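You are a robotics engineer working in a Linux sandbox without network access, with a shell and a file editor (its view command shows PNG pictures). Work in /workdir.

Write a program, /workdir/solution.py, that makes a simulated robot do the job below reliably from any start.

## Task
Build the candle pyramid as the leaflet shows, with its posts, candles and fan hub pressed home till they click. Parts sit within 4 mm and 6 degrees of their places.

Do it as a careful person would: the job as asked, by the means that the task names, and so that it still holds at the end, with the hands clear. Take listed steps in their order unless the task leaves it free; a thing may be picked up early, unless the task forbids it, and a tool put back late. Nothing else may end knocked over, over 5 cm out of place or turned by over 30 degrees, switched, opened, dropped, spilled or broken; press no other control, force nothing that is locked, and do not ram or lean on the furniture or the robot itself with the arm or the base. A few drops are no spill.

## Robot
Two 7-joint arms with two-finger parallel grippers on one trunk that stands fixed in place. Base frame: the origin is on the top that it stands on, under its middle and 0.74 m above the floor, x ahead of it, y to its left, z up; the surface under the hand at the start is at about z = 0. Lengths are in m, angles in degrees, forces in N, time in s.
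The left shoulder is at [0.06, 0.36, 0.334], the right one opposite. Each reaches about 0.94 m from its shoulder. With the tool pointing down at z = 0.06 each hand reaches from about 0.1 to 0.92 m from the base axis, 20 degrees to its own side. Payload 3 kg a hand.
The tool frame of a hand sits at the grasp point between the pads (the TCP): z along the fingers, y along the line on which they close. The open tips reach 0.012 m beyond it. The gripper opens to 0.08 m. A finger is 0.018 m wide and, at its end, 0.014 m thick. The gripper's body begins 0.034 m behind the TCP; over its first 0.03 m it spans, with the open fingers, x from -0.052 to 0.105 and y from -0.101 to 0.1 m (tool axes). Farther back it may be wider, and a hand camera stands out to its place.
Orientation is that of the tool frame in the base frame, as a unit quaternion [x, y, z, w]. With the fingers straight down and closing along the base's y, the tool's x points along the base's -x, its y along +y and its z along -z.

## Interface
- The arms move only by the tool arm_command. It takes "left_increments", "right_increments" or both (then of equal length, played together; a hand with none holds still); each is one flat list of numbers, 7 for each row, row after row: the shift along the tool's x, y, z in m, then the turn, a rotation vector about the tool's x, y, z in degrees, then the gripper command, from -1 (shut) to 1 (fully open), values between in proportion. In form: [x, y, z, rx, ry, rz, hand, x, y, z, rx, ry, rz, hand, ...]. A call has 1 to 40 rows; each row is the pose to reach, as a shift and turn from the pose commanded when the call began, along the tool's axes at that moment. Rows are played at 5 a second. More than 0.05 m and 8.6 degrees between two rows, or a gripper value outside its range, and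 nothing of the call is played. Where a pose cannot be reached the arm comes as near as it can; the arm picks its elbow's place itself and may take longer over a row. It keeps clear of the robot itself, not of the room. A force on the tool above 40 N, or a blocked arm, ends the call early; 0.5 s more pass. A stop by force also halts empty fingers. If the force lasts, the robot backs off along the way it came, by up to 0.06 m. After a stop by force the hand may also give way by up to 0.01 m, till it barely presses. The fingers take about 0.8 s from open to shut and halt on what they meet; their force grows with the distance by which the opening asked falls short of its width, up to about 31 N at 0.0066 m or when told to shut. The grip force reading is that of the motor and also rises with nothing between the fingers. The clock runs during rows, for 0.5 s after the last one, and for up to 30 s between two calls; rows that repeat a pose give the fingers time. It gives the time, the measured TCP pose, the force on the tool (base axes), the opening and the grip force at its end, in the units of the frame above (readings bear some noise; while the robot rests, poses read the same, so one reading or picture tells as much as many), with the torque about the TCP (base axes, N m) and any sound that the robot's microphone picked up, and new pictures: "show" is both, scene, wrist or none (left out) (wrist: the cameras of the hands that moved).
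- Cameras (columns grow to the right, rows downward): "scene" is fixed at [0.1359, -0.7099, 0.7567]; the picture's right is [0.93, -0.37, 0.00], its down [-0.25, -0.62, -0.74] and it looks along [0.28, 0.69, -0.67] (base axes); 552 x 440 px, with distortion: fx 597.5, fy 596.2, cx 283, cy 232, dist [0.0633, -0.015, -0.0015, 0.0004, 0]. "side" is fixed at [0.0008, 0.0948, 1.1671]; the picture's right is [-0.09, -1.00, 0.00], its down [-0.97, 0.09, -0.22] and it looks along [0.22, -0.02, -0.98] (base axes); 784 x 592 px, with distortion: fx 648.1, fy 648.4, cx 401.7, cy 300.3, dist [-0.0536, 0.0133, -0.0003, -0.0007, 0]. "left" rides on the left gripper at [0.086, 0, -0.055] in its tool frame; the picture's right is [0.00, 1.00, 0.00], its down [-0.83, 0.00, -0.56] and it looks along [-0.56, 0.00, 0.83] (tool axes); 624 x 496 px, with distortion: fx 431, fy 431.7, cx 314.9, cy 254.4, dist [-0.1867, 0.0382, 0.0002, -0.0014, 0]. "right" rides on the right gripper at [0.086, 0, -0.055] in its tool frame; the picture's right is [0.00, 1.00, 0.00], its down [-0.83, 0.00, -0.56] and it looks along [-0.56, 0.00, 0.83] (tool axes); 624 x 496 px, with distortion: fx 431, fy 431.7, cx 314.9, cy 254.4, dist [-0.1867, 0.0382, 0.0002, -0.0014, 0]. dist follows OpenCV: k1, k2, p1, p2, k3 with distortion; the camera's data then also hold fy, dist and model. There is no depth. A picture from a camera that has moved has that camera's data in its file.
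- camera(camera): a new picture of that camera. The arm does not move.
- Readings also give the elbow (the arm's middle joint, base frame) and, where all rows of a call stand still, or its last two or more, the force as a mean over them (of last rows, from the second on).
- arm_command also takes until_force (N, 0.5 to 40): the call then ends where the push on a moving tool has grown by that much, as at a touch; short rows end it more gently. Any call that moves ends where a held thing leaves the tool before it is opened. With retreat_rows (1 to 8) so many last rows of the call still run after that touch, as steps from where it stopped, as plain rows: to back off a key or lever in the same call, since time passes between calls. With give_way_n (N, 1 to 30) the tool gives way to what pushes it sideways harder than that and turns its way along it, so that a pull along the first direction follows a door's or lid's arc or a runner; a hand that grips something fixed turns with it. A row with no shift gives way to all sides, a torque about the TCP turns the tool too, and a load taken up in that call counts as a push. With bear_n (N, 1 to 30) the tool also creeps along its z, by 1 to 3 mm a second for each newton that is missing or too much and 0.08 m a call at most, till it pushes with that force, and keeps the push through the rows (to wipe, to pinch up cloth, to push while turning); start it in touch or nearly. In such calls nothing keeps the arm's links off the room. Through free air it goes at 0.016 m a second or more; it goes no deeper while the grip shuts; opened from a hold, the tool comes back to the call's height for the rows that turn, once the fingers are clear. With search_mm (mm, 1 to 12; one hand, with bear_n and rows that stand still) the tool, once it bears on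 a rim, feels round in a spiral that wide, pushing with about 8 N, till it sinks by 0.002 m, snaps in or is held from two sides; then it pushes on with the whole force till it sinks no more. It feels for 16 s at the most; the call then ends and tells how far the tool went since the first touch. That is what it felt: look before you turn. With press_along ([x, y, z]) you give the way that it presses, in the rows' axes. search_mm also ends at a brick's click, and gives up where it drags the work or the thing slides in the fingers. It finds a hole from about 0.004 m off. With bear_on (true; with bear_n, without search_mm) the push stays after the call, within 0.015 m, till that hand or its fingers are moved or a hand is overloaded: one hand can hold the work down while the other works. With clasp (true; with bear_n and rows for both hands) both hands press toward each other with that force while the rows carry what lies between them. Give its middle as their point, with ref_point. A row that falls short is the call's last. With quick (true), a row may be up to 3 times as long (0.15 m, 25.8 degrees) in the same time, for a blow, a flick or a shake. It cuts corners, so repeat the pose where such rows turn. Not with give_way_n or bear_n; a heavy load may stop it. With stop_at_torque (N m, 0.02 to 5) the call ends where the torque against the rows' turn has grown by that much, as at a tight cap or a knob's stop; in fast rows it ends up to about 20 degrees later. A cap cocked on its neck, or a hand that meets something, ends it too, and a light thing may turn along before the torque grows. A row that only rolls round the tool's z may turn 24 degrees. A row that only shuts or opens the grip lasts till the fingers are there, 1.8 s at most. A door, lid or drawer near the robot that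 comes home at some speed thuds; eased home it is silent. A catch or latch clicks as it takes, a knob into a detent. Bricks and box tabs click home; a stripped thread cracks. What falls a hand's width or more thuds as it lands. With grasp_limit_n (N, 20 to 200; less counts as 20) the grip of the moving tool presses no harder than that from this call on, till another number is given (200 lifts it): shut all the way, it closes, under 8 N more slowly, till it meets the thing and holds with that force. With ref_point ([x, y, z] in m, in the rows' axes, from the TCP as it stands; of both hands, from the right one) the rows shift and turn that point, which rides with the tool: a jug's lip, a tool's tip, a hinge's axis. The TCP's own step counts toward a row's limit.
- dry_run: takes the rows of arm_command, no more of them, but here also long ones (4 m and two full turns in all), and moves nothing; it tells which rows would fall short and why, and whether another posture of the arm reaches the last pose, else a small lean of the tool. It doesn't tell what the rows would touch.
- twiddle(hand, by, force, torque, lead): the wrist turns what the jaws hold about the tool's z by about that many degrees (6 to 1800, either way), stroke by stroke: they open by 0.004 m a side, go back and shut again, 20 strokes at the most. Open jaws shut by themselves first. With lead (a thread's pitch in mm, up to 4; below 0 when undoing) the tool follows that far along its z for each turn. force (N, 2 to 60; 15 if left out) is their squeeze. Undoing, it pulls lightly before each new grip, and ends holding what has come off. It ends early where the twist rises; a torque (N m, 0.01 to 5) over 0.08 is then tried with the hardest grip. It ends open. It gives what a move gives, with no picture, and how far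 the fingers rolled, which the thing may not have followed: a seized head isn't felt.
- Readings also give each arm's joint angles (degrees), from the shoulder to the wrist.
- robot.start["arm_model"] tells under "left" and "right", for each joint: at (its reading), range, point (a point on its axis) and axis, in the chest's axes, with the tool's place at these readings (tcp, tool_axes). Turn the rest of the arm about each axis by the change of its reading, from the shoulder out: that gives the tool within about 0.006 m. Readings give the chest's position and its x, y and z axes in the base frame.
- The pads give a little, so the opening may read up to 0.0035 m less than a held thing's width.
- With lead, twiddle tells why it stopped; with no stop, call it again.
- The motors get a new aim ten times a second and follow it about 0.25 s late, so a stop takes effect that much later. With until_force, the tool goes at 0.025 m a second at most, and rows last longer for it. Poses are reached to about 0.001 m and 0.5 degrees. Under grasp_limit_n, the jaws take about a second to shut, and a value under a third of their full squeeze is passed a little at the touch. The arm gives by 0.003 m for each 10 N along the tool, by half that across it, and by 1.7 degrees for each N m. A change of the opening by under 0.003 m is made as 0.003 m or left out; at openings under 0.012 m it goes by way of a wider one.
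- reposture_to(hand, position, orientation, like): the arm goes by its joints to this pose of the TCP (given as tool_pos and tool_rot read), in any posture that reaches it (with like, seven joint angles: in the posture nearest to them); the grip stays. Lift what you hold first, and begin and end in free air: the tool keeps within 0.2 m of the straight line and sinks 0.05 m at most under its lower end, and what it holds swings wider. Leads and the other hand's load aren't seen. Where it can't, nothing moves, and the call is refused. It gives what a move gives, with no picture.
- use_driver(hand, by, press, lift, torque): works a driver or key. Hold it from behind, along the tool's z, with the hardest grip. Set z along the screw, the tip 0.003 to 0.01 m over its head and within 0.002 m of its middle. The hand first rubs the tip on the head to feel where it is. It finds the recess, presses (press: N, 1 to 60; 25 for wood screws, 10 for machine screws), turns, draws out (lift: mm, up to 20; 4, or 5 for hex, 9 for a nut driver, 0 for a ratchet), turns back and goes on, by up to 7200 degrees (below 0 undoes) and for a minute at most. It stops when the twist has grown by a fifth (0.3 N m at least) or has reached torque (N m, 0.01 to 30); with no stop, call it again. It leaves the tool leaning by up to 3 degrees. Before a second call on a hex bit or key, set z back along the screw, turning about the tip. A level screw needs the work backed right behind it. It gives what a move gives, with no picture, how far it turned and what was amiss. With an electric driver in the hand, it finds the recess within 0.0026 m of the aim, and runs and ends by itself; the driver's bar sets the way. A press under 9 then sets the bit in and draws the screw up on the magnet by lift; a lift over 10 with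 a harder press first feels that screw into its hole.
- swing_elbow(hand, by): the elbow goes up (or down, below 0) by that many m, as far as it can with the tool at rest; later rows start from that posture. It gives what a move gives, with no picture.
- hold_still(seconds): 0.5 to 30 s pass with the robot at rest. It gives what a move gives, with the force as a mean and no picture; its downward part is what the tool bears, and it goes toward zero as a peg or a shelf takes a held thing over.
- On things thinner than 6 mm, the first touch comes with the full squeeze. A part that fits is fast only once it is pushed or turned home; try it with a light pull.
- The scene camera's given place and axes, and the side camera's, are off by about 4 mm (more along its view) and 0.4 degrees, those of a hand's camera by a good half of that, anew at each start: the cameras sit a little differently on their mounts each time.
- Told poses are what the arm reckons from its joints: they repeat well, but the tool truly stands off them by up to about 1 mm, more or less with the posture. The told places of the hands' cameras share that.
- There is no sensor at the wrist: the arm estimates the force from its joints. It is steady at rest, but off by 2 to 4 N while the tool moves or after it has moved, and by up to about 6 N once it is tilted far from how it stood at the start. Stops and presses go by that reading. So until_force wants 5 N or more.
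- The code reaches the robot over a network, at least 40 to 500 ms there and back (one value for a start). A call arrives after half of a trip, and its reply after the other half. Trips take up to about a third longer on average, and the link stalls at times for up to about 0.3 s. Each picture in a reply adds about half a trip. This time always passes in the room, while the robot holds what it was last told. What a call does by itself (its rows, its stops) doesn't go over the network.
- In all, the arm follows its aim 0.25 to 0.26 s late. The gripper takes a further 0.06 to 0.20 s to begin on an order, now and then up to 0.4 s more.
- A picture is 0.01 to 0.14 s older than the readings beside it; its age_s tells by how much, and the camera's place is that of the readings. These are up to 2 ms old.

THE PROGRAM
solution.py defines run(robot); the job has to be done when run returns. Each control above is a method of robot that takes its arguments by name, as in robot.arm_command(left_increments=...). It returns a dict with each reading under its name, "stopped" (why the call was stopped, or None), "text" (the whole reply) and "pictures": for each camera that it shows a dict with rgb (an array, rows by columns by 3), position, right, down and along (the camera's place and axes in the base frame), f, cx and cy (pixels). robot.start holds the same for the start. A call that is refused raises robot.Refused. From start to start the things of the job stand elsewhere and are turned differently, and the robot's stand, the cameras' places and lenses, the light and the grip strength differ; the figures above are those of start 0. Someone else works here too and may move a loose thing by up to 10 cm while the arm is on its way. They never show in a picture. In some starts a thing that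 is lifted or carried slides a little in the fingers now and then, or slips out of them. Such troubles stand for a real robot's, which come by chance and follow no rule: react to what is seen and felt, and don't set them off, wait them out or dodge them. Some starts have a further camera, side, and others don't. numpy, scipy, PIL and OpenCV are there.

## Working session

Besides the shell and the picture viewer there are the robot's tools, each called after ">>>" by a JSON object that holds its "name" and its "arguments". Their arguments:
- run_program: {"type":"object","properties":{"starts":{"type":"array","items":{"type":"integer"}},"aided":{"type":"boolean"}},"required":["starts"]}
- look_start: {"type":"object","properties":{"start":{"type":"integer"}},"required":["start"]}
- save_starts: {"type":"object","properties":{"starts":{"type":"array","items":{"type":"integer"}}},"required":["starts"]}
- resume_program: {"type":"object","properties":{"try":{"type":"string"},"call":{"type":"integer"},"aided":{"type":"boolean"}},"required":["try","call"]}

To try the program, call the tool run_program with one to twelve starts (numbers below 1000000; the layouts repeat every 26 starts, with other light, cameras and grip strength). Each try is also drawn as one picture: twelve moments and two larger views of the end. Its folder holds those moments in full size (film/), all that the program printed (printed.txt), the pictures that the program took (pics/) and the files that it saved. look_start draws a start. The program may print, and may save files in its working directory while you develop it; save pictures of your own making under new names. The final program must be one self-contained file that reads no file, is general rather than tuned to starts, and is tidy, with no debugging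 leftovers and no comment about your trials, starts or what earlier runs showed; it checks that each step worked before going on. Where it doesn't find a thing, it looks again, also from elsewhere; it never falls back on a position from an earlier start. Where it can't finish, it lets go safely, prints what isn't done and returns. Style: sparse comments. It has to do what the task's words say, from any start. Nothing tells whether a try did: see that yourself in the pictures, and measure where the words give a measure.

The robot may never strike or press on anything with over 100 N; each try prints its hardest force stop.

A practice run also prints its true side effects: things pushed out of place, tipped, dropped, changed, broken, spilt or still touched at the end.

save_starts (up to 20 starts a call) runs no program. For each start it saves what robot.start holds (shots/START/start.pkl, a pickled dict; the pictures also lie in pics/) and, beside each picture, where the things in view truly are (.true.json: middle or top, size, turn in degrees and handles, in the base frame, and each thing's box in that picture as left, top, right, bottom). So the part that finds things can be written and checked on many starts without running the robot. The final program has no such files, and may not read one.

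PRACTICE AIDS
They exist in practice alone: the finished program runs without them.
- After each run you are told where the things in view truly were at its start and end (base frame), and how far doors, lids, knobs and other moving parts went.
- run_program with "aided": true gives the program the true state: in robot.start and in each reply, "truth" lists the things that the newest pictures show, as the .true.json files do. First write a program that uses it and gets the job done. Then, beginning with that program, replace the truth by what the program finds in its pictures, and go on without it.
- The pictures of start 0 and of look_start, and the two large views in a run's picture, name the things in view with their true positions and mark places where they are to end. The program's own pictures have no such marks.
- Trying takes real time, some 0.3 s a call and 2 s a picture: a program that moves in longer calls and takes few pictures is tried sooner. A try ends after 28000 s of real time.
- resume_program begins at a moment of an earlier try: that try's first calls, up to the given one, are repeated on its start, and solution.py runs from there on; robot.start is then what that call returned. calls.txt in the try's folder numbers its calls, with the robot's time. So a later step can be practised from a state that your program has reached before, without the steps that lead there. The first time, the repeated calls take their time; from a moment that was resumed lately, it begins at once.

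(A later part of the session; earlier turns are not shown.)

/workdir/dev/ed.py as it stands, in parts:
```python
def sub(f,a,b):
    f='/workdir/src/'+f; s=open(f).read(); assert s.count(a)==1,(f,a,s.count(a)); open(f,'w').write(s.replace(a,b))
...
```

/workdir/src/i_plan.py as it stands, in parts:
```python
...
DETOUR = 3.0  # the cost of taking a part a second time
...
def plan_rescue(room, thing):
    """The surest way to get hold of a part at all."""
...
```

```bash
cd /workdir; cat src/i_plan.py
```

```text
# ---------------------------------------------------------------- choosing grasps and places

@dataclass
class Pad:
    """A spot of a part that the fingers can close on, in millimetres."""
    point: tuple
    width: float
    slack: float = 8  # how far short of the spot they may stay
    azimuths: range = range(0, 360, 30)


@dataclass
class Part:
    """How a kind of part is held and where it goes."""
    pad: Pad
    other_pad: Pad  # by which it is held out to the other hand
    seat: str
    slots: list
    period: int  # the turn after which it fits its place again
    depth: float  # how many millimetres it goes in
    clicks: bool = False


# in the leaflet's order
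PARTS = {
    "turntable": Part(Pad((0, 0, 183), 5.8), Pad((0, 0, 102), 13), "base", [shift(z=4 * MM)], 30, 18),
    "post": Part(Pad((0, 0, 131), 15), Pad((0, 0, 62), 13), "base",
                 [shift(*hole * MM, 10 * MM) for hole in POST_HOLES], 30, 12, True),
    "bridge": Part(Pad((0, 0, 19.5), 33, 5, range(15, 360, 30)), Pad((0, 42, 4), 21, 5, range(90, 360, 180)), "base",
                   [shift(z=147 * MM)], 120, 57),
    "candle": Part(Pad((0, 0, 58), 14), Pad((0, 0, 18), 14), "base",
                   [shift(*hole * MM, 10 * MM) for hole in CANDLE_HOLES], 15, 12, True),
    "hub": Part(Pad((0, 0, 30), 14), Pad((0, 0, 4), 62, 14, range(30, 360, 60)), "turntable",
                [shift(z=185.5 * MM)], 30, 15, True),
    "vane": Part(Pad((7.2, 0, 14), 12, 4, range(0, 360, 180)), Pad((0, 0, -10.5), 5.8, 4, range(0, 360, 90)), "hub",
                 HUB_SLOTS, 360, 11.5),
}
APPROACH, LIFT = 0.06, 0.05
REACH = 0.81  # from the shoulder to the last joint
DETOUR = 3.0  # the cost of taking a part a second time


@dataclass
class Place:
    seat: Thing
    slot: np.ndarray
    depth: float = 0.0
    cramped: bool = False

    @property
    def pose(self):
        return self.seat.pose @ self.slot if self.seat else self.slot

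    @property
    def hover(self):
        """How far over it a part is brought: given room, clear of the pyramid wherever that may have been pushed."""
        roomy = max(self.depth + 0.06, 0.235 - self.pose[2, 3]) if self.seat else 0.06
        return self.depth + 0.025 if self.cramped else roomy

    def final_for(self, thing):
        return self.seat is not None and self.seat.kind == PARTS[thing.kind].seat


@dataclass
class Grasp:
    """The tool's pose in a thing's frame as the fingers come round it, and once they have squared it."""
    cost: float
    offered: np.ndarray
    shut: np.ndarray
    width: float
    opening: float
    rough: bool = False


@dataclass
class Choice:
    cost: float = np.inf
    joints: np.ndarray = None
    arm: Arm = None
    grasp: Grasp = None
    place: Place = None
    places: list = ()


def free_places(room, kind, seat, slots):
    part, taken = PARTS[kind], [thing.pose for thing in room.all(kind) if thing.seat is seat]
    return [Place(seat, slot @ turn("z", yaw), part.depth * MM) for slot in slots
            if all(apart(seat.pose @ slot, pose)[0] > 0.012 for pose in taken) for yaw in range(0, 360, part.period)]


def final_places(room, kind):
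    return free_places(room, kind, room.the(PARTS[kind].seat), PARTS[kind].slots)


def spare_places(room, thing):
    """Places where a part can wait to be taken in a better way: its holes in the rack, or free spots on the table."""
    store, slots = STORES.get(thing.kind, (None, []))
    if thing.kind == "candle" and thing.seat:
        return table_places(room, thing, np.eye(4))
    if store == "rack" and room.the(store):
        return free_places(room, thing.kind, room.the(store), slots)
    return table_places(room, thing, resting("vane", 10.8, -18) if thing.kind == "vane" else RESTS[thing.kind][0][0])


def table_places(room, thing, lie):
    """Poses on a few spots of the table that are clear of everything and handy for both arms."""
    others = np.vstack([room.fence] + [other.skin for other in room.things if other is not thing])
    clearance = np.minimum(cKDTree(others[:, :2]).query(room.bare[:, :2])[0], 0.12)
    merit = clearance + np.minimum(norm(room.bare - room.the("base").middle), 0.3) + np.minimum(room.bare[:, 0], 0.25)
    merit -= 0.05 * norm(room.bare - thing.middle)
    for arm in room.arms:
        reach = norm((room.bare - arm.chain.points[1])[:, :2])
        merit -= np.maximum(0.32 - reach, 0) + 0.4 * np.maximum(reach - 0.72, 0)
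    spots = []
    for spot in room.bare[np.argsort(-merit)]:
        if len(spots) < 3 and all(norm(spot - other) > 0.1 for other in spots):
            spots.append(spot)
    lie = shift(*-apply(lie, thing.shape.middle)[:2], MM - apply(lie, thing.shape.corners)[:, 2].min()) @ lie
    return [Place(None, shift(*spot) @ turn("z", yaw) @ lie) for spot in spots for yaw in range(0, 360, 30)]


def skews(thing, pad):
    """Turns that the closing fingers take out of a vane, so that the hand needn't follow them: cost, turn, width."""
    if pad is not PARTS["vane"].pad or thing.seat or thing.pose[2, 3] > LIFT:
        return [(0, np.eye(4), 0)]
    aslant = np.clip(np.degrees(np.arctan2(thing.pose[2, 1], thing.pose[2, 2])), -32, 32)
    block = shift(4 * MM, 0, 10 * MM)
    return [(max(3 * (share - 0.6), 0.6 - share) + abs(yaw) / 12, block @ turn("XZ", (-share * aslant, yaw)) @ inv(block),
             0.2 * abs(share * aslant) + 0.4 * abs(yaw))
            for share in ((0.6, 0.8, 1, 0.3, 0) if abs(aslant) > 8 else (0.6,)) for yaw in range(-28, 29, 14)]


def grasps(thing, pad):
    """All ways to take a thing by one of its pads, the surest first."""
    part, found, skewed = PARTS[thing.kind], [], skews(thing, pad)
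    downhill = bearing(thing.pose[2]) if tilt_of(thing.pose) > 8 and pad.azimuths == Pad.azimuths else 0
    for azimuth, pitch, shallow in itertools.product(pad.azimuths, range(-165, 181, 15), range(4)):
        aligned = shift(*np.array(pad.point) * MM) @ turn("ZY", (azimuth + downhill, 180 + pitch))
        shut = aligned @ shift(z=-(3 + shallow / 3 * pad.slack) * MM)
        slant = 180 - tilt_of(thing.pose @ shut)
        cost = 0.8 * (pitch != 0) + abs(pitch) / 30 + 0.3 * (thing.kind == "vane" and azimuth == 0)
        cost = 0.8 * shallow + (cost if pad is part.pad else slant / 60)
        if slant < 73 and box_gaps(apply(inv(shut), thing.shape.skin), (pad.width + 4) * MM).min() > 0:
            found += [Grasp(cost + extra + (margin < 12), skew @ shut, shut, pad.width * MM,
                            (pad.width + margin + wider) * MM) for margin in (12, 6) for extra, skew, wider in skewed]
    return sorted(found, key=lambda grasp: grasp.cost)


def pinches(thing, count=30000):
    """Rough grasps anywhere on a part, good enough to lift it out of a tight spot; the surest first."""
    rng, skin, found = np.random.default_rng(len(thing.tried)), thing.skin, []
    for point, angles in zip(rng.choice(skin, count), rng.normal((0, 0, 180), (360, 15, 30), (count, 3))):
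        tool = shift(*point) @ turn("ZXY", angles) @ shift(z=rng.uniform(-0.008, 0.008))
        lowest = np.abs(tool[2, :3]) @ (0.009, 0.04, 0.0135)
        tool[2, 3] = max(tool[2, 3], lowest)
        x, y, z = apply(inv(tool), skin).T
        gripped = (np.abs(x) < 0.009) & (z < 0.0115)
        upper, front, back = (y[gripped & half] for half in (z < 0.009, x > 0.003, x < -0.003))
        if len(upper) and len(front) and len(back) and np.ptp(y[gripped]) < min(np.ptp(upper) + MM, 0.068):
            width, askew = np.ptp(y[gripped]), abs(front.max() - back.max()) + abs(front.min() - back.min())
            beneath = min(tool[2, 3] - lowest + abs(tool[2, 1]) * width, 0.015)  # where a pushed part may escape
            tool = inv(thing.pose) @ tool @ shift(y=y[gripped].min() + width / 2)
            cost = askew / 0.016 * (1 + beneath / 0.003) + norm(tool[:3, 3] - thing.shape.middle) / 0.025
            cost += abs(angles[1]) / 30 + max(z[gripped].min() - 0.004, 0) / 0.002
            if askew < 0.036 and box_gaps(apply(inv(tool), thing.shape.skin), width + 0.008).min() > 0:
                found.append(Grasp(cost, tool, tool, width, width + 0.008, rough=True))
    return sorted(found, key=lambda grasp: grasp.cost)


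def handicap(kind, hold):
    """How ill a hold suits fitting: by the very fingertips, far aslant, seen end on, or with its foot out of view."""
    _, down, along = (inv(MOUNT) @ hold)[:3, 3]
    pad = np.array(PARTS[kind].pad.point) * MM
    x, _, z = apply(hold, pad) / MM
    end_on = max(unit(apply(inv(hold), MOUNT[:3, 3]) - pad)[2], 0) ** 10
    slender = kind in ("post", "candle") or kind == "vane" and hold[1, 1] > 0
    shallow, aslant = np.hypot(x, max(z - 3, 0)) / PARTS[kind].pad.slack, (180 - tilt_of(hold)) / 50
    return 2 * shallow ** 3 + aslant ** 4 + 4 * end_on * slender + 3 * (abs(down) > 0.6 * along)


class Planner:
    """Weighs the ways in which one arm can take a thing and put it somewhere."""

    def __init__(self, arm, thing):
        self.arm, self.thing, self.known = arm, thing, {}
        self.width = arm.width if arm.load else (PARTS[thing.kind].pad.width - 1) * MM
        self.round_thing = Obstacles(arm, [thing], PARKED)
        threaded = arm.room.all("turntable") if thing.kind == "bridge" else []
        self.round_place = Obstacles(arm, [thing, *threaded], PARKED)

    def effort(self, obstacles, poses, opening, slack=0.0, wary=1.0):
        """How awkward and how tight a way through the poses is, and the posture to begin it in."""
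        fingers = body = np.inf
        if norm(apply(poses[-1], (0, 0, -0.21)) - self.arm.chain.points[1]) > REACH:
            return np.inf, None
        for pose in poses[::-1]:
            fingers, body = np.minimum((fingers, body), obstacles.hand_gaps(pose, opening))
            if fingers < 0.3 * MM - slack or body < 3 * MM - slack:
                return np.inf, None
        postures = self.arm.chain.postures(np.array([*poses[:2], poses[-1]]), 8)
        costs = self.arm.chain.strain(postures).max(0)
        usable = np.argsort(costs)[:min(12, np.isfinite(costs).sum())]
        if not len(usable):
            return np.inf, None
        links = obstacles.link_gaps(postures[:, usable].reshape(-1, 7)).reshape(3, -1).min(0)
        costs = costs[usable] + np.where(links < 0.004, np.inf, 2 * np.maximum(0, 1 - links / 0.03) ** 2)
        tight = 2 * max(0, 1 - body / 0.015) ** 2 + wary * max(0, 1 - fingers / 0.0035) ** 2
        repeats = sum(np.less(apart(poses[-1], tried), (0.02, 16)).all() for tried in self.thing.tried)
        return costs.min() + tight + 0.7 * repeats ** 2, postures[0, usable[costs.argmin()]]

    def to_take(self, grasp):
        tool = self.thing.pose @ grasp.offered
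        poses = [tool @ shift(z=-APPROACH), shift(z=LIFT) @ tool, tool @ shift(z=-APPROACH / 2), tool]
        return self.effort(self.round_thing, poses, grasp.opening, wary=6)

    def to_put(self, hold, places, slack=0.0):
        best, tool_in_thing, awkward = Choice(), inv(hold), handicap(self.thing.kind, hold)
        for place in places:
            tool, extra = place.pose @ tool_in_thing, awkward * bool(place.seat) + 3 * place.cramped
            key = (tool.round(4) + 0.0).tobytes(), place.cramped
                poses = [shift(z=place.hover * share) @ tool for share in (1, 0.6, 0.35, 0.15)]
                self.known[key] = self.effort(self.round_place, poses + [tool @ shift(z=-0.025), tool], self.width, slack)
            cost, joints = self.known[key]
            if cost + extra < best.cost:
                best = Choice(cost + extra, joints, self.arm, None, place)
        return best


def plan_moves(room, thing, goals, limit):
    """For each list of places, the arm and the grasp that get a thing there most easily, at a cost under the limit."""
    planners, best = [Planner(arm, thing) for arm in nearest_arms(room, thing.middle)], [Choice(limit)] * len(goals)
    for grasp, planner in itertools.product(grasps(thing, PARTS[thing.kind].pad), planners):
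        if all(grasp.cost + 0.3 > choice.cost or not places for choice, places in zip(best, goals)):
            break
        taking, joints = planner.to_take(grasp)
        for k, places in enumerate(goals):
            if grasp.cost + taking + 0.1 < best[k].cost:
                putting = planner.to_put(inv(grasp.shut), places)
                choice = Choice(grasp.cost + taking + putting.cost, joints, planner.arm, grasp, putting.place, places)
                best[k] = choice if choice.cost < best[k].cost else best[k]
    return best


def plan_move(room, thing, places, limit=30.0):
    return plan_moves(room, thing, [places], limit)[0]


def takeovers(arm, thing, places):
    """The ways in which an arm could take a part out of the other hand and put it down, the easiest first."""
    planner, spare, found = Planner(arm, thing), spare_places(arm.room, thing), []
    for grasp in grasps(Thing(thing.kind, shift(z=1)), PARTS[thing.kind].pad):
        if grasp.cost < 2.2:
            for extra, goal in ((0, places), (2 * DETOUR, spare[::3])):
                putting = planner.to_put(inv(grasp.shut), goal)
                found.append(Choice(extra + grasp.cost + putting.cost, None, arm, grasp, putting.place, goal))
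    return sorted((choice for choice in found if choice.place), key=lambda choice: choice.cost)


def hands_clear(hold, width, grasp):
    """Whether a hand can make a grasp, and see what it grasps, while the other one has that hold on the part."""
    other = inv(hold @ grasp.offered)
    palm = np.c_[apply(other, PALM[:, :3]), PALM[:, 3]]
    between = norm(palm[:, None, :3] - PALM[:, :3]) - palm[:, 3:] - PALM[:, 3]
    fingers = apply(other, np.vstack([fingers_shape(round(width / MM) + wider).skin for wider in (0, 8)]))
    hidden = shaded(palm, MOUNT[:3, 3] - UP * APPROACH, np.zeros((1, 3)))[0]
    return between.min() > BERTH + 0.008 and box_gaps(fingers, grasp.opening).min() > 0.004 and not hidden


def plan_relay(room, thing, places, limit):
    """The way to take a part by its other pad so that the other hand can take it over, at a cost under the limit."""
    best = Choice(limit)
    for arm in room.arms if limit > 1 else []:
        planner, seconds = Planner(arm, thing), takeovers(arm.other, thing, places)
        for grasp in grasps(thing, PARTS[thing.kind].other_pad):
            if seconds and grasp.cost + seconds[0].cost < best.cost:
                taking, joints = planner.to_take(grasp)
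                for second in seconds:
                    cost = grasp.cost + taking + second.cost
                    if cost < best.cost and hands_clear(inv(grasp.shut), grasp.width, second.grasp):
                        best = Choice(cost, joints, arm, grasp, None, places)
    return best


def plan_meeting(giver, grasp):
    """Where one hand holds its load out for the other's grasp: its pose, its posture and the other's; or None."""
    thing, taker, own = giver.load, giver.other, inv(giver.hold)
    facing = Rotation.align_vectors([(0, -giver.side, 0)], [own[:3, 2] - grasp.shut[:3, 2]])[0].as_matrix()
    turns = np.array([turn("ZY", angles) for angles in itertools.product((-30, 0, 30), range(0, 360, 20))])
    spots = np.array([shift(*spot) for spot in itertools.product((0.35, 0.48, 0.6), (-0.2, 0, 0.2), (0.2, 0.3, 0.42))])
    poses = (spots[:, None] @ turns).reshape(-1, 4, 4) @ rigid(facing) @ shift(*-grasp.shut[:3, 3])
    costs = 3 * poses[:, 2, 3] + (norm(poses[:, :2, 3] - giver.room.the("base").middle[:2]) < 0.2)
    for arm, tool in ((giver, own), (taker, grasp.shut)):
        costs += arm.chain.strain(arm.chain.postures(poses @ tool, 12)).min(1)
    planners = Planner(giver, thing), Planner(taker, thing)
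    for pose in poses[np.argsort(costs)[:np.isfinite(costs).sum()]]:
        given, taken = ([pose @ tool @ shift(z=-back) for back in (0, APPROACH)] for tool in (own, grasp.shut))
        giving, joints = planners[0].effort(planners[0].round_thing, given, WIDE)
        if giving < 2.5 and planners[0].round_thing.load_gap(thing.shape, pose) > 0.03:
            taking, other_joints = planners[1].effort(Obstacles(taker, [thing], joints), taken[::-1], grasp.opening, 0.004)
            if taking < 5:
                return given[0], joints, other_joints
    return None


def plan_rescue(room, thing):
    """The surest way to get hold of a part at all."""
    best = Choice()
    for grasp, planner in itertools.product(pinches(thing), [Planner(arm, thing) for arm in room.arms]):
        if grasp.cost < best.cost:
            taking, joints = planner.to_take(grasp)
            best = Choice(grasp.cost + taking, joints, planner.arm, grasp) if grasp.cost + taking < best.cost else best
    return best


def plan_fetch(room, thing, places):
    """The way to take a part to its places or, where that is much easier, to a spare place or to the other hand."""
    best, before = plan_move(room, thing, places), thing.pose
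    cost = best.cost
    first = plan_move(room, thing, spare_places(room, thing), cost - DETOUR)
    if first.arm:
        thing.pose = first.place.pose
        second = plan_move(room, thing, places, min(cost - DETOUR - first.cost, 8 if places else 0))
        thing.pose = before
        if second.arm or not best.arm:
            best, cost = first, first.cost + DETOUR + second.cost
    relay = plan_relay(room, thing, places, cost - 2 * DETOUR)
    return relay if relay.arm else best if best.arm else plan_rescue(room, thing)


def next_pair(room, kind):
    """The part to fit next and its places, chosen so that the other parts and holes pair up well too."""
    things, part = [thing for thing in room.all(kind) if not thing.done], PARTS[kind]
    holes = [places for slot in part.slots if (places := free_places(room, kind, room.the(part.seat), [slot]))]
    holes += [[Place(thing.seat, slot, part.depth * MM)] for thing in things for slot in part.slots
              if thing.seat and thing.seat.kind == part.seat and apart(thing.seat.pose @ slot, thing.pose)[0] < 0.012]
    costs = np.array([[choice.cost + len(thing.tried) for choice in plan_moves(room, thing, holes, 6)]
                      for thing in things])
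    fallen = np.array([[thing.seat is None and 0 < len(thing.tried) < 4] for thing in things])
    row, column = min(zip(*linear_sum_assignment(costs ** 2)), key=(costs - 20 * fallen).__getitem__)
    cramped = [Place(place.seat, place.slot @ turn("z", yaw), place.depth, True) for place in holes[column]
               for yaw in ((0, part.period / 2) if part.period <= 30 else (0,)) if costs[row, column] >= 6]
    return things[row], holes[column] + cramped


def hemmed_in(room):
    """A loose part that would be hard to take once the pyramid stands, or None."""
    base, fence = room.the("base"), room.fence
    seats = {"base": base.pose, "turntable": base.pose, "hub": base.pose @ shift(z=HUB_HEIGHT)}
    pyramid = np.vstack([apply(seats[part.seat] @ turn("z", yaw) @ slot, SHAPES[kind].skin[::4])
                         for kind, part in PARTS.items() for slot in part.slots for yaw in (0, 30 * (kind == "vane"))])
    for thing in room.all("hub", "vane"):
        if not (thing.seat or thing.lost or len(thing.tried) > 1) and norm(thing.middle - base.middle) < 0.3:
            room.fence = np.r_[fence, pyramid]
            later = plan_move(room, thing, spare_places(room, thing), 4)
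            room.fence = fence
            if not later.arm:
                return thing
    return None


def nearest_arms(room, point):
    return sorted(room.arms, key=lambda arm: norm(arm.chain.points[1] - point))
```

```bash
cd /workdir; cat src/k_work.py; cat dev/x6.py; cat dev/t_foot3.py
```

```text
# ---------------------------------------------------------------- taking and fitting parts

def seize(arm, thing, grasp):
    """Closes the fingers on a part from just in front of it, gently at first."""
    tool, approach = thing.pose @ grasp.offered, arm.aim
    arm.glide(tool @ shift(z=-0.035), tool, speed=0.025, until_force=10)
    if apart(arm.measured, tool)[0] > 0.003:
        touched = arm.room.reply["stopped"]
        arm.glide(approach)
        if touched:
            raise thing.missed("was not reached, as the hand met something")
        thing.tried += [tool] * 3
        raise Setback(f"the {arm.hand} arm fell short of the {thing.kind}")
    arm.grip(grasp.width - MM)
    if not (MM if grasp.rough else grasp.width - 0.004) < arm.grip(0) < grasp.width + 0.004:
        if arm.width > MM:
            arm.grip(min(arm.width + 0.008, WIDE))
        arm.glide(approach)
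        raise thing.missed("was missed by the fingers")
    arm.load, arm.hold, arm.anchor, thing.lost = thing, inv(grasp.shut), inv(grasp.shut), False


def take(thing, choice):
    arm, grasp = choice.arm, choice.grasp
    thing.tried.append(thing.pose @ grasp.offered)
    if not arm.other.load:
        arm.other.park()
    arm.grip(grasp.opening)
    arm.travel(thing.pose @ grasp.offered @ shift(z=-APPROACH), choice.joints)
    check_there(arm.room, thing, arm.snap())
    seize(arm, thing, grasp)
    arm.errand, arm.failures, top = choice, 0, arm.aim[2, 3] + LIFT
    if thing.seat:
        (wobble_out if thing.kind == "vane" else draw_out)(arm, thing)
    if arm.other.load:
        let_go(arm.other, APPROACH, 0)
    else:
        arm.rise_to(top)
    check_hold(arm, arm.snap())


def hand_over(giver):
    """Holds the load out and has the other hand take it by the pad by which it is fitted."""
    thing, hold = giver.load, giver.hold
    giver.failures += 1
    giver.other.park()
    options = (choice for choice in takeovers(giver.other, thing, giver.errand.places)
               if hands_clear(giver.hold, giver.width, choice.grasp))
    for choice in itertools.islice(options, 6):
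        if meeting := plan_meeting(giver, choice.grasp):
            pose, joints, choice.joints = meeting
            giver.travel(pose, joints)
            check_hold(giver, giver.snap())
            if has_slid(giver, hold):
                raise Setback(f"the {thing.kind} slid in the fingers")
            return take(thing, choice)
    raise Setback(f"the other hand can't take the {thing.kind} over")


def draw_out(arm, thing):
    """Draws a part straight out of its hole."""
    upright = righted(thing.pose) @ inv(arm.hold)
    thing.seat = None
    arm.glide(upright, shift(z=(PARTS[thing.kind].depth + 3) * MM) @ upright, speed=0.01)


def wobble_out(arm, vane):
    """Eases a vane out of its square hole, in which it wedges readily, and sees that the holder stays behind."""
    seat, stand, start = vane.seat, vane.seat.pose, arm.measured
    vane.seat = None
    for wobble in (3, 4, 5):
        check_hold(arm, arm.snap())
        peg = righted(vane.pose) @ shift(z=-0.005)
        way = [turn("XY", (wobble * np.cos(k), wobble * np.sin(k) - 1)) @ shift(z=0.0003 * k) for k in range(36)]
        arm.glide(*[peg @ step @ shift(z=0.005) @ inv(arm.hold) for step in (*way, shift(z=0.02))], speed=0.03)
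        carried = arm.measured @ inv(start) @ stand
        refit(arm.room, seat, [arm.snap()], leeway(2, 3, 3, 1.5), [stand, shift(z=0.01) @ stand, carried], least=0.25)
        if seat.pose[2, 3] < stand[2, 3] + 0.007:
            return
        arm.glide(start, speed=0.012, until_force=9)
        arm.room.move(seat, stand)
    let_go(arm)
    vane.seat = seat
    raise Setback(f"the vane sticks in the {seat.kind}")


def over(arm, place, height):
    """The tool pose that has the load so high over its place."""
    return shift(z=height) @ place.pose @ inv(arm.hold)


def offset_from(arm, place):
    return (arm.measured @ arm.hold - place.pose)[:3, 3]


def sight(arm, place, planned_hold):
    """Measures the load and its seat in one picture; tells whether that shows the seat well."""
    shot = arm.snap()
    check_hold(arm, shot)
    if has_slid(arm, planned_hold) or place.seat and not arm.hold_seen:
        raise Setback(f"the {arm.load.kind} slid in the fingers")
    extent = extent_in(shot, arm.room, place.seat) if place.seat else 0
    if extent > 18:
        check_seat(arm.room, place.seat, [shot])
    return extent > 18


def likeliest_hole(touches):
    """How far a hole is off where it is seen, judged by the spots at which a part came to rest on its bevelled rim."""
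    spots = np.array(list(itertools.product(np.arange(-4.5, 4.6, 0.25), repeat=2)))
    odds = (1 + dot(spots, spots) / 4) ** -2
    if touches:
        touches = np.array(touches) / MM
        gaps = norm(spots[:, None] - touches[:, :2])
        rim = touches[:, 2] - np.minimum(gaps, 2)
        odds *= ((1 - np.exp(-gaps ** 4)) / (0.7 + (rim - rim.mean(1, keepdims=True)) ** 2)).prod(1)
    return spots[odds.argmax()] * MM


def insert(arm, place, planned_hold):
    """Lowers the load into its hole, feeling for that where it isn't quite as seen."""
    kind, touches = arm.load.kind, []
    home = 0.006 if PARTS[kind].clicks else 0.0025
    for attempt in range(11):
        if not arm.glide(over(arm, place, place.depth + 0.007), speed=0.025, until_force=12):
            raise Setback(f"the {kind} met something on its way down")
        sight(arm, place, planned_hold)
        arm.clicked, aside = False, shift(*likeliest_hole(touches))
        way = [aside @ over(arm, place, height) for height in np.linspace(place.depth + 0.005, -0.001, 4)]
        arm.glide(*way, speed=0.01, until_force=9 if attempt else 7)
        offset = offset_from(arm, place)
        if home < offset[2] < 0.008:
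            arm.glide(way[-1], speed=0.006, until_force=12)
        if offset_from(arm, place)[2] < home + 0.002:
            return
        touches += [offset] * int(offset[2] < place.depth + 0.004)
        arm.rise_to(way[0][2, 3], speed=0.03)
    raise Setback(f"the {kind} did not go in")


def press_home(arm):
    for force in (18, 26, 34):
        if not arm.clicked and arm.glide(shift(z=-0.005 - 0.0005 * force) @ arm.aim, speed=0.008, until_force=force):
            arm.rise_to(arm.measured[2, 3])
    return arm.clicked


def let_go(arm, back=0.025, up=0.045):
    thing, arm.load = arm.load, None
    arm.grip(arm.width + (0.004 if thing.kind == "vane" and thing.done else 0.008))
    clear = arm.aim @ shift(z=-back)
    arm.glide(clear, shift(z=up) @ clear, speed=0.05)


def put(arm, choice):
    thing, hold, place, room = arm.load, arm.hold, choice.place, arm.room
    thing.tried.append(over(arm, place, 0))
    arm.failures += 1
    arm.other.park()
    arm.travel(over(arm, place, place.hover), choice.joints)
    if not sight(arm, place, hold) and place.seat:
        check_seat(room, place.seat, glance(arm, place.seat))
        arm.travel(over(arm, place, place.hover), choice.joints)
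    top = arm.aim[2, 3]
    try:
        arm.glide(over(arm, place, place.hover))
        if place.seat:
            insert(arm, place, hold)
        else:
            arm.glide(over(arm, place, -0.002), speed=0.02, until_force=8)
    except Setback:
        arm.rise_to(top)
        raise
    thing.done = place.final_for(thing) and (not PARTS[thing.kind].clicks or press_home(arm))
    let_go(arm)
    if place.seat:
        thing.pose, thing.seat, shot = place.pose, place.seat, arm.snap()
        check_fitted(room, thing, [shot] + (glance(arm, place.seat) if extent_in(shot, room, place.seat) < 18 else []))


def deliver(arm):
    """Takes the load where it was meant to go; failing that, to another of its places or to a spare one."""
    thing, errand, planner = arm.load, arm.errand, Planner(arm, arm.load)
    if arm.failures >= 4 or errand.grasp.rough:
        return lay_down(arm)
    if not errand.place:
        return hand_over(arm)
    others = final_places(arm.room, thing.kind) if errand.place.final_for(thing) else []
    goals = [errand.places, others, spare_places(arm.room, thing)][min(arm.failures, 2):]
    choice = min((planner.to_put(arm.hold, places, 2.5 * MM) for places in goals),
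                 key=lambda option: max(option.cost, errand.cost + 1.5))
    return put(arm, choice) if choice.arm and arm.hold_seen else lay_down(arm)


def lay_down(arm):
    """Lowers the load onto a free spot of the table just as it is held."""
    thing, pose = arm.load, arm.aim @ arm.hold
    places = table_places(arm.room, thing, pose)
    if arm.failures > 5 and arm.failures % 2 == 0:
        places = [Place(None, shift(z=-apply(pose, thing.shape.corners)[:, 2].min()) @ pose)]
    for height in (0, 0.005, 0.015, 0.03):
        choice = Planner(arm, thing).to_put(arm.hold, [Place(None, shift(z=height) @ place.slot) for place in places])
        if choice.arm:
            put(arm, choice)
            raise thing.missed("was laid down, since it could not be fitted as it was held")
    arm.failures += 1
    raise Setback(f"there is no room to lay the {thing.kind} down")


def fetch(room, thing, places):
    if thing.seat is None and not inspect(room, thing):
        raise thing.missed()
    choice = plan_fetch(room, thing, places)
    if not choice.arm:
        thing.tried.append(np.eye(4))
        raise Setback(f"no grasp takes the {thing.kind} to its place")
    take(thing, choice)


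# ---------------------------------------------------------------- the job

PATIENCE = 50  # steps in a row without a part fitted, after which the job is given up


def still_to_do(room):
    counts = {kind: WANTED[kind] - sum(thing.done and not thing.lost for thing in room.all(kind)) for kind in PARTS}
    return [kind for kind, count in counts.items() for _ in range(count)]


def advance(room, kind):
    laden = [arm for arm in room.arms if arm.load]
    lost = [thing for thing in room.things if thing.lost and (thing.kind == kind or thing.kind not in PARTS)
            and not any(arm.load is thing for arm in laden)]
    if lost:
        find_again(room, lost[0])
    elif laden:
        deliver(laden[0])
    elif kind == "turntable" and (thing := hemmed_in(room)):
        fetch(room, thing, [])
    else:
        fetch(room, *next_pair(room, kind))
    if not still_to_do(room):
        review(room)


def build(room):
    steps, fewest = 0, np.inf
    while (todo := still_to_do(room)) and steps < PATIENCE and all(thing.searches < 3 for thing in room.things):
        steps, fewest = (steps + 1) * (len(todo) >= fewest), min(fewest, len(todo))
        attempt(advance, room, todo[0])


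def attempt(step, *arguments):
    try:
        step(*arguments)
    except Setback as setback:
        print(f"Setback: {setback}.")
        return False
    return True


def run(robot):
    room = Room(robot)
    if attempt(survey, room):
        build(room)
    for arm in room.arms * 4:
        attempt(lay_down if arm.load else Arm.park, arm)
    todo = still_to_do(room)
    print(f"Not fitted: {', '.join(todo)}." if todo else "The pyramid is built.")
_grip = Arm.grip
def _gr(self, opening):
    w = _grip(self, opening); log('   grip %.1f -> %.1f' % (opening * 1000, w * 1000)); return w
Arm.grip = _gr
def build(room):
    near = lambda t: min(norm((t.pose[:3, 3] - a.chain.column[0])[:2]) for a in room.arms)
    for thing in sorted((t for t in room.all('vane') if not t.lost and not t.seat and near(t) < 0.235), key=near)[:2]:
        start = thing.middle; print('vane', round(near(thing), 3))
        for k in range(8):
            _STATES[_CALLS[0]] = dict(things=[(t.kind, t.pose, room.things.index(t.seat) if t.seat else None, t.done, t.lost, list(t.tried)) for t in room.things],
              arms=[(a.lens.offset, a.lens.table, a.aim, a.opening, room.things.index(a.load) if a.load else None, a.hold) for a in room.arms], reply={k: v for k, v in room.reply.items() if k != 'pictures'})
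            pickle.dump(_STATES, open('states.pkl', 'wb'))
            laden = [a for a in room.arms if a.load]
            if laden: attempt(deliver, laden[0])
            elif thing.lost: attempt(find_again, room, thing)
            elif norm(thing.middle - start) > 0.11: print('moved'); break
            else: attempt(fetch, room, thing, [])
from t_all import *
def show(c,th):
    if not c.arm: return 'NONE'
    tool=th.pose@c.grasp.offered; G=c.grasp.offered; y=G[:3,1]*np.sign(G[1,1])
    return '%s %.1f (g%.1f) x%.0f z%.0f yaw %.0f lean %.0f pitch %.0f w %.0f gaps %s'%(c.arm.hand[0],c.cost,c.grasp.cost,G[0,3]/MM,tool[2,3]/MM,np.degrees(np.arcsin(-y[0])),np.degrees(np.arcsin(tool[2,1]*np.sign(G[1,1]))),np.degrees(np.arcsin(tool[2,0])),c.grasp.width/MM,np.round(np.array(Obstacles(c.arm,[th]).hand_gaps(tool,c.grasp.opening))/MM))
for r in sys.argv[1:]:
    room=first_state(rundir(r))
    near = lambda t: min(norm((t.pose[:3, 3] - a.chain.column[0])[:2]) for a in room.arms)
    for th in room.all('vane'):
        if th.seat or near(th)>0.2: continue
        t=time.time(); c=plan_move(room,th,spare_places(room,th)); t1=time.time(); d=plan_rescue(room,th)
        print(r,'%.3f'%near(th),show(c,th),' | ',show(d,th),'%.0fs %.0fs'%(t1-t,time.time()-t1),flush=True)
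```

```bash
cd /workdir/dev && python - <<'E'
from ed import *
sub('i_plan.py','''    return relay if relay.arm else best if best.arm else plan_rescue(room, thing)
''','''    if relay.arm:
        return relay
    if best.arm and (thing.kind != "vane" or thing.seat or best.grasp.cost < CHANCY):
        return best
    rescue = plan_rescue(room, thing)
    return best if best.arm and cost < rescue.cost + DETOUR else rescue
''')
sub('i_plan.py','''DETOUR = 3.0  # the cost of taking a part a second time
''','''DETOUR = 3.0  # the cost of taking a part a second time
CHANCY = 4.5  # the cost of a grasp that may well push a lying vane away
''')
E
cd /workdir; python build.py dev/hooks.py dev/x6.py; cat dev/lg.sh
```

```text
#!/bin/bash
# lg.sh RUN [from_t] [to_t]
d=$(ls -d /workdir/runs/*_start$1 /workdir/runs/$1 2>/dev/null | tail -1)
awk -v a=${2:-0} -v b=${3:-99999} '$1>=a && $1<=b' $d/log.txt | sed -E 's/ +/ /g; s/\[ /[/g; s/ \]/]/g; s/arm_command stopped in //; s/\((left|right) hand\): the force on the tool changed by as.* heard/FORCE/; s/-?0\.( |\])/0\1/g' | cut -c1-170
```

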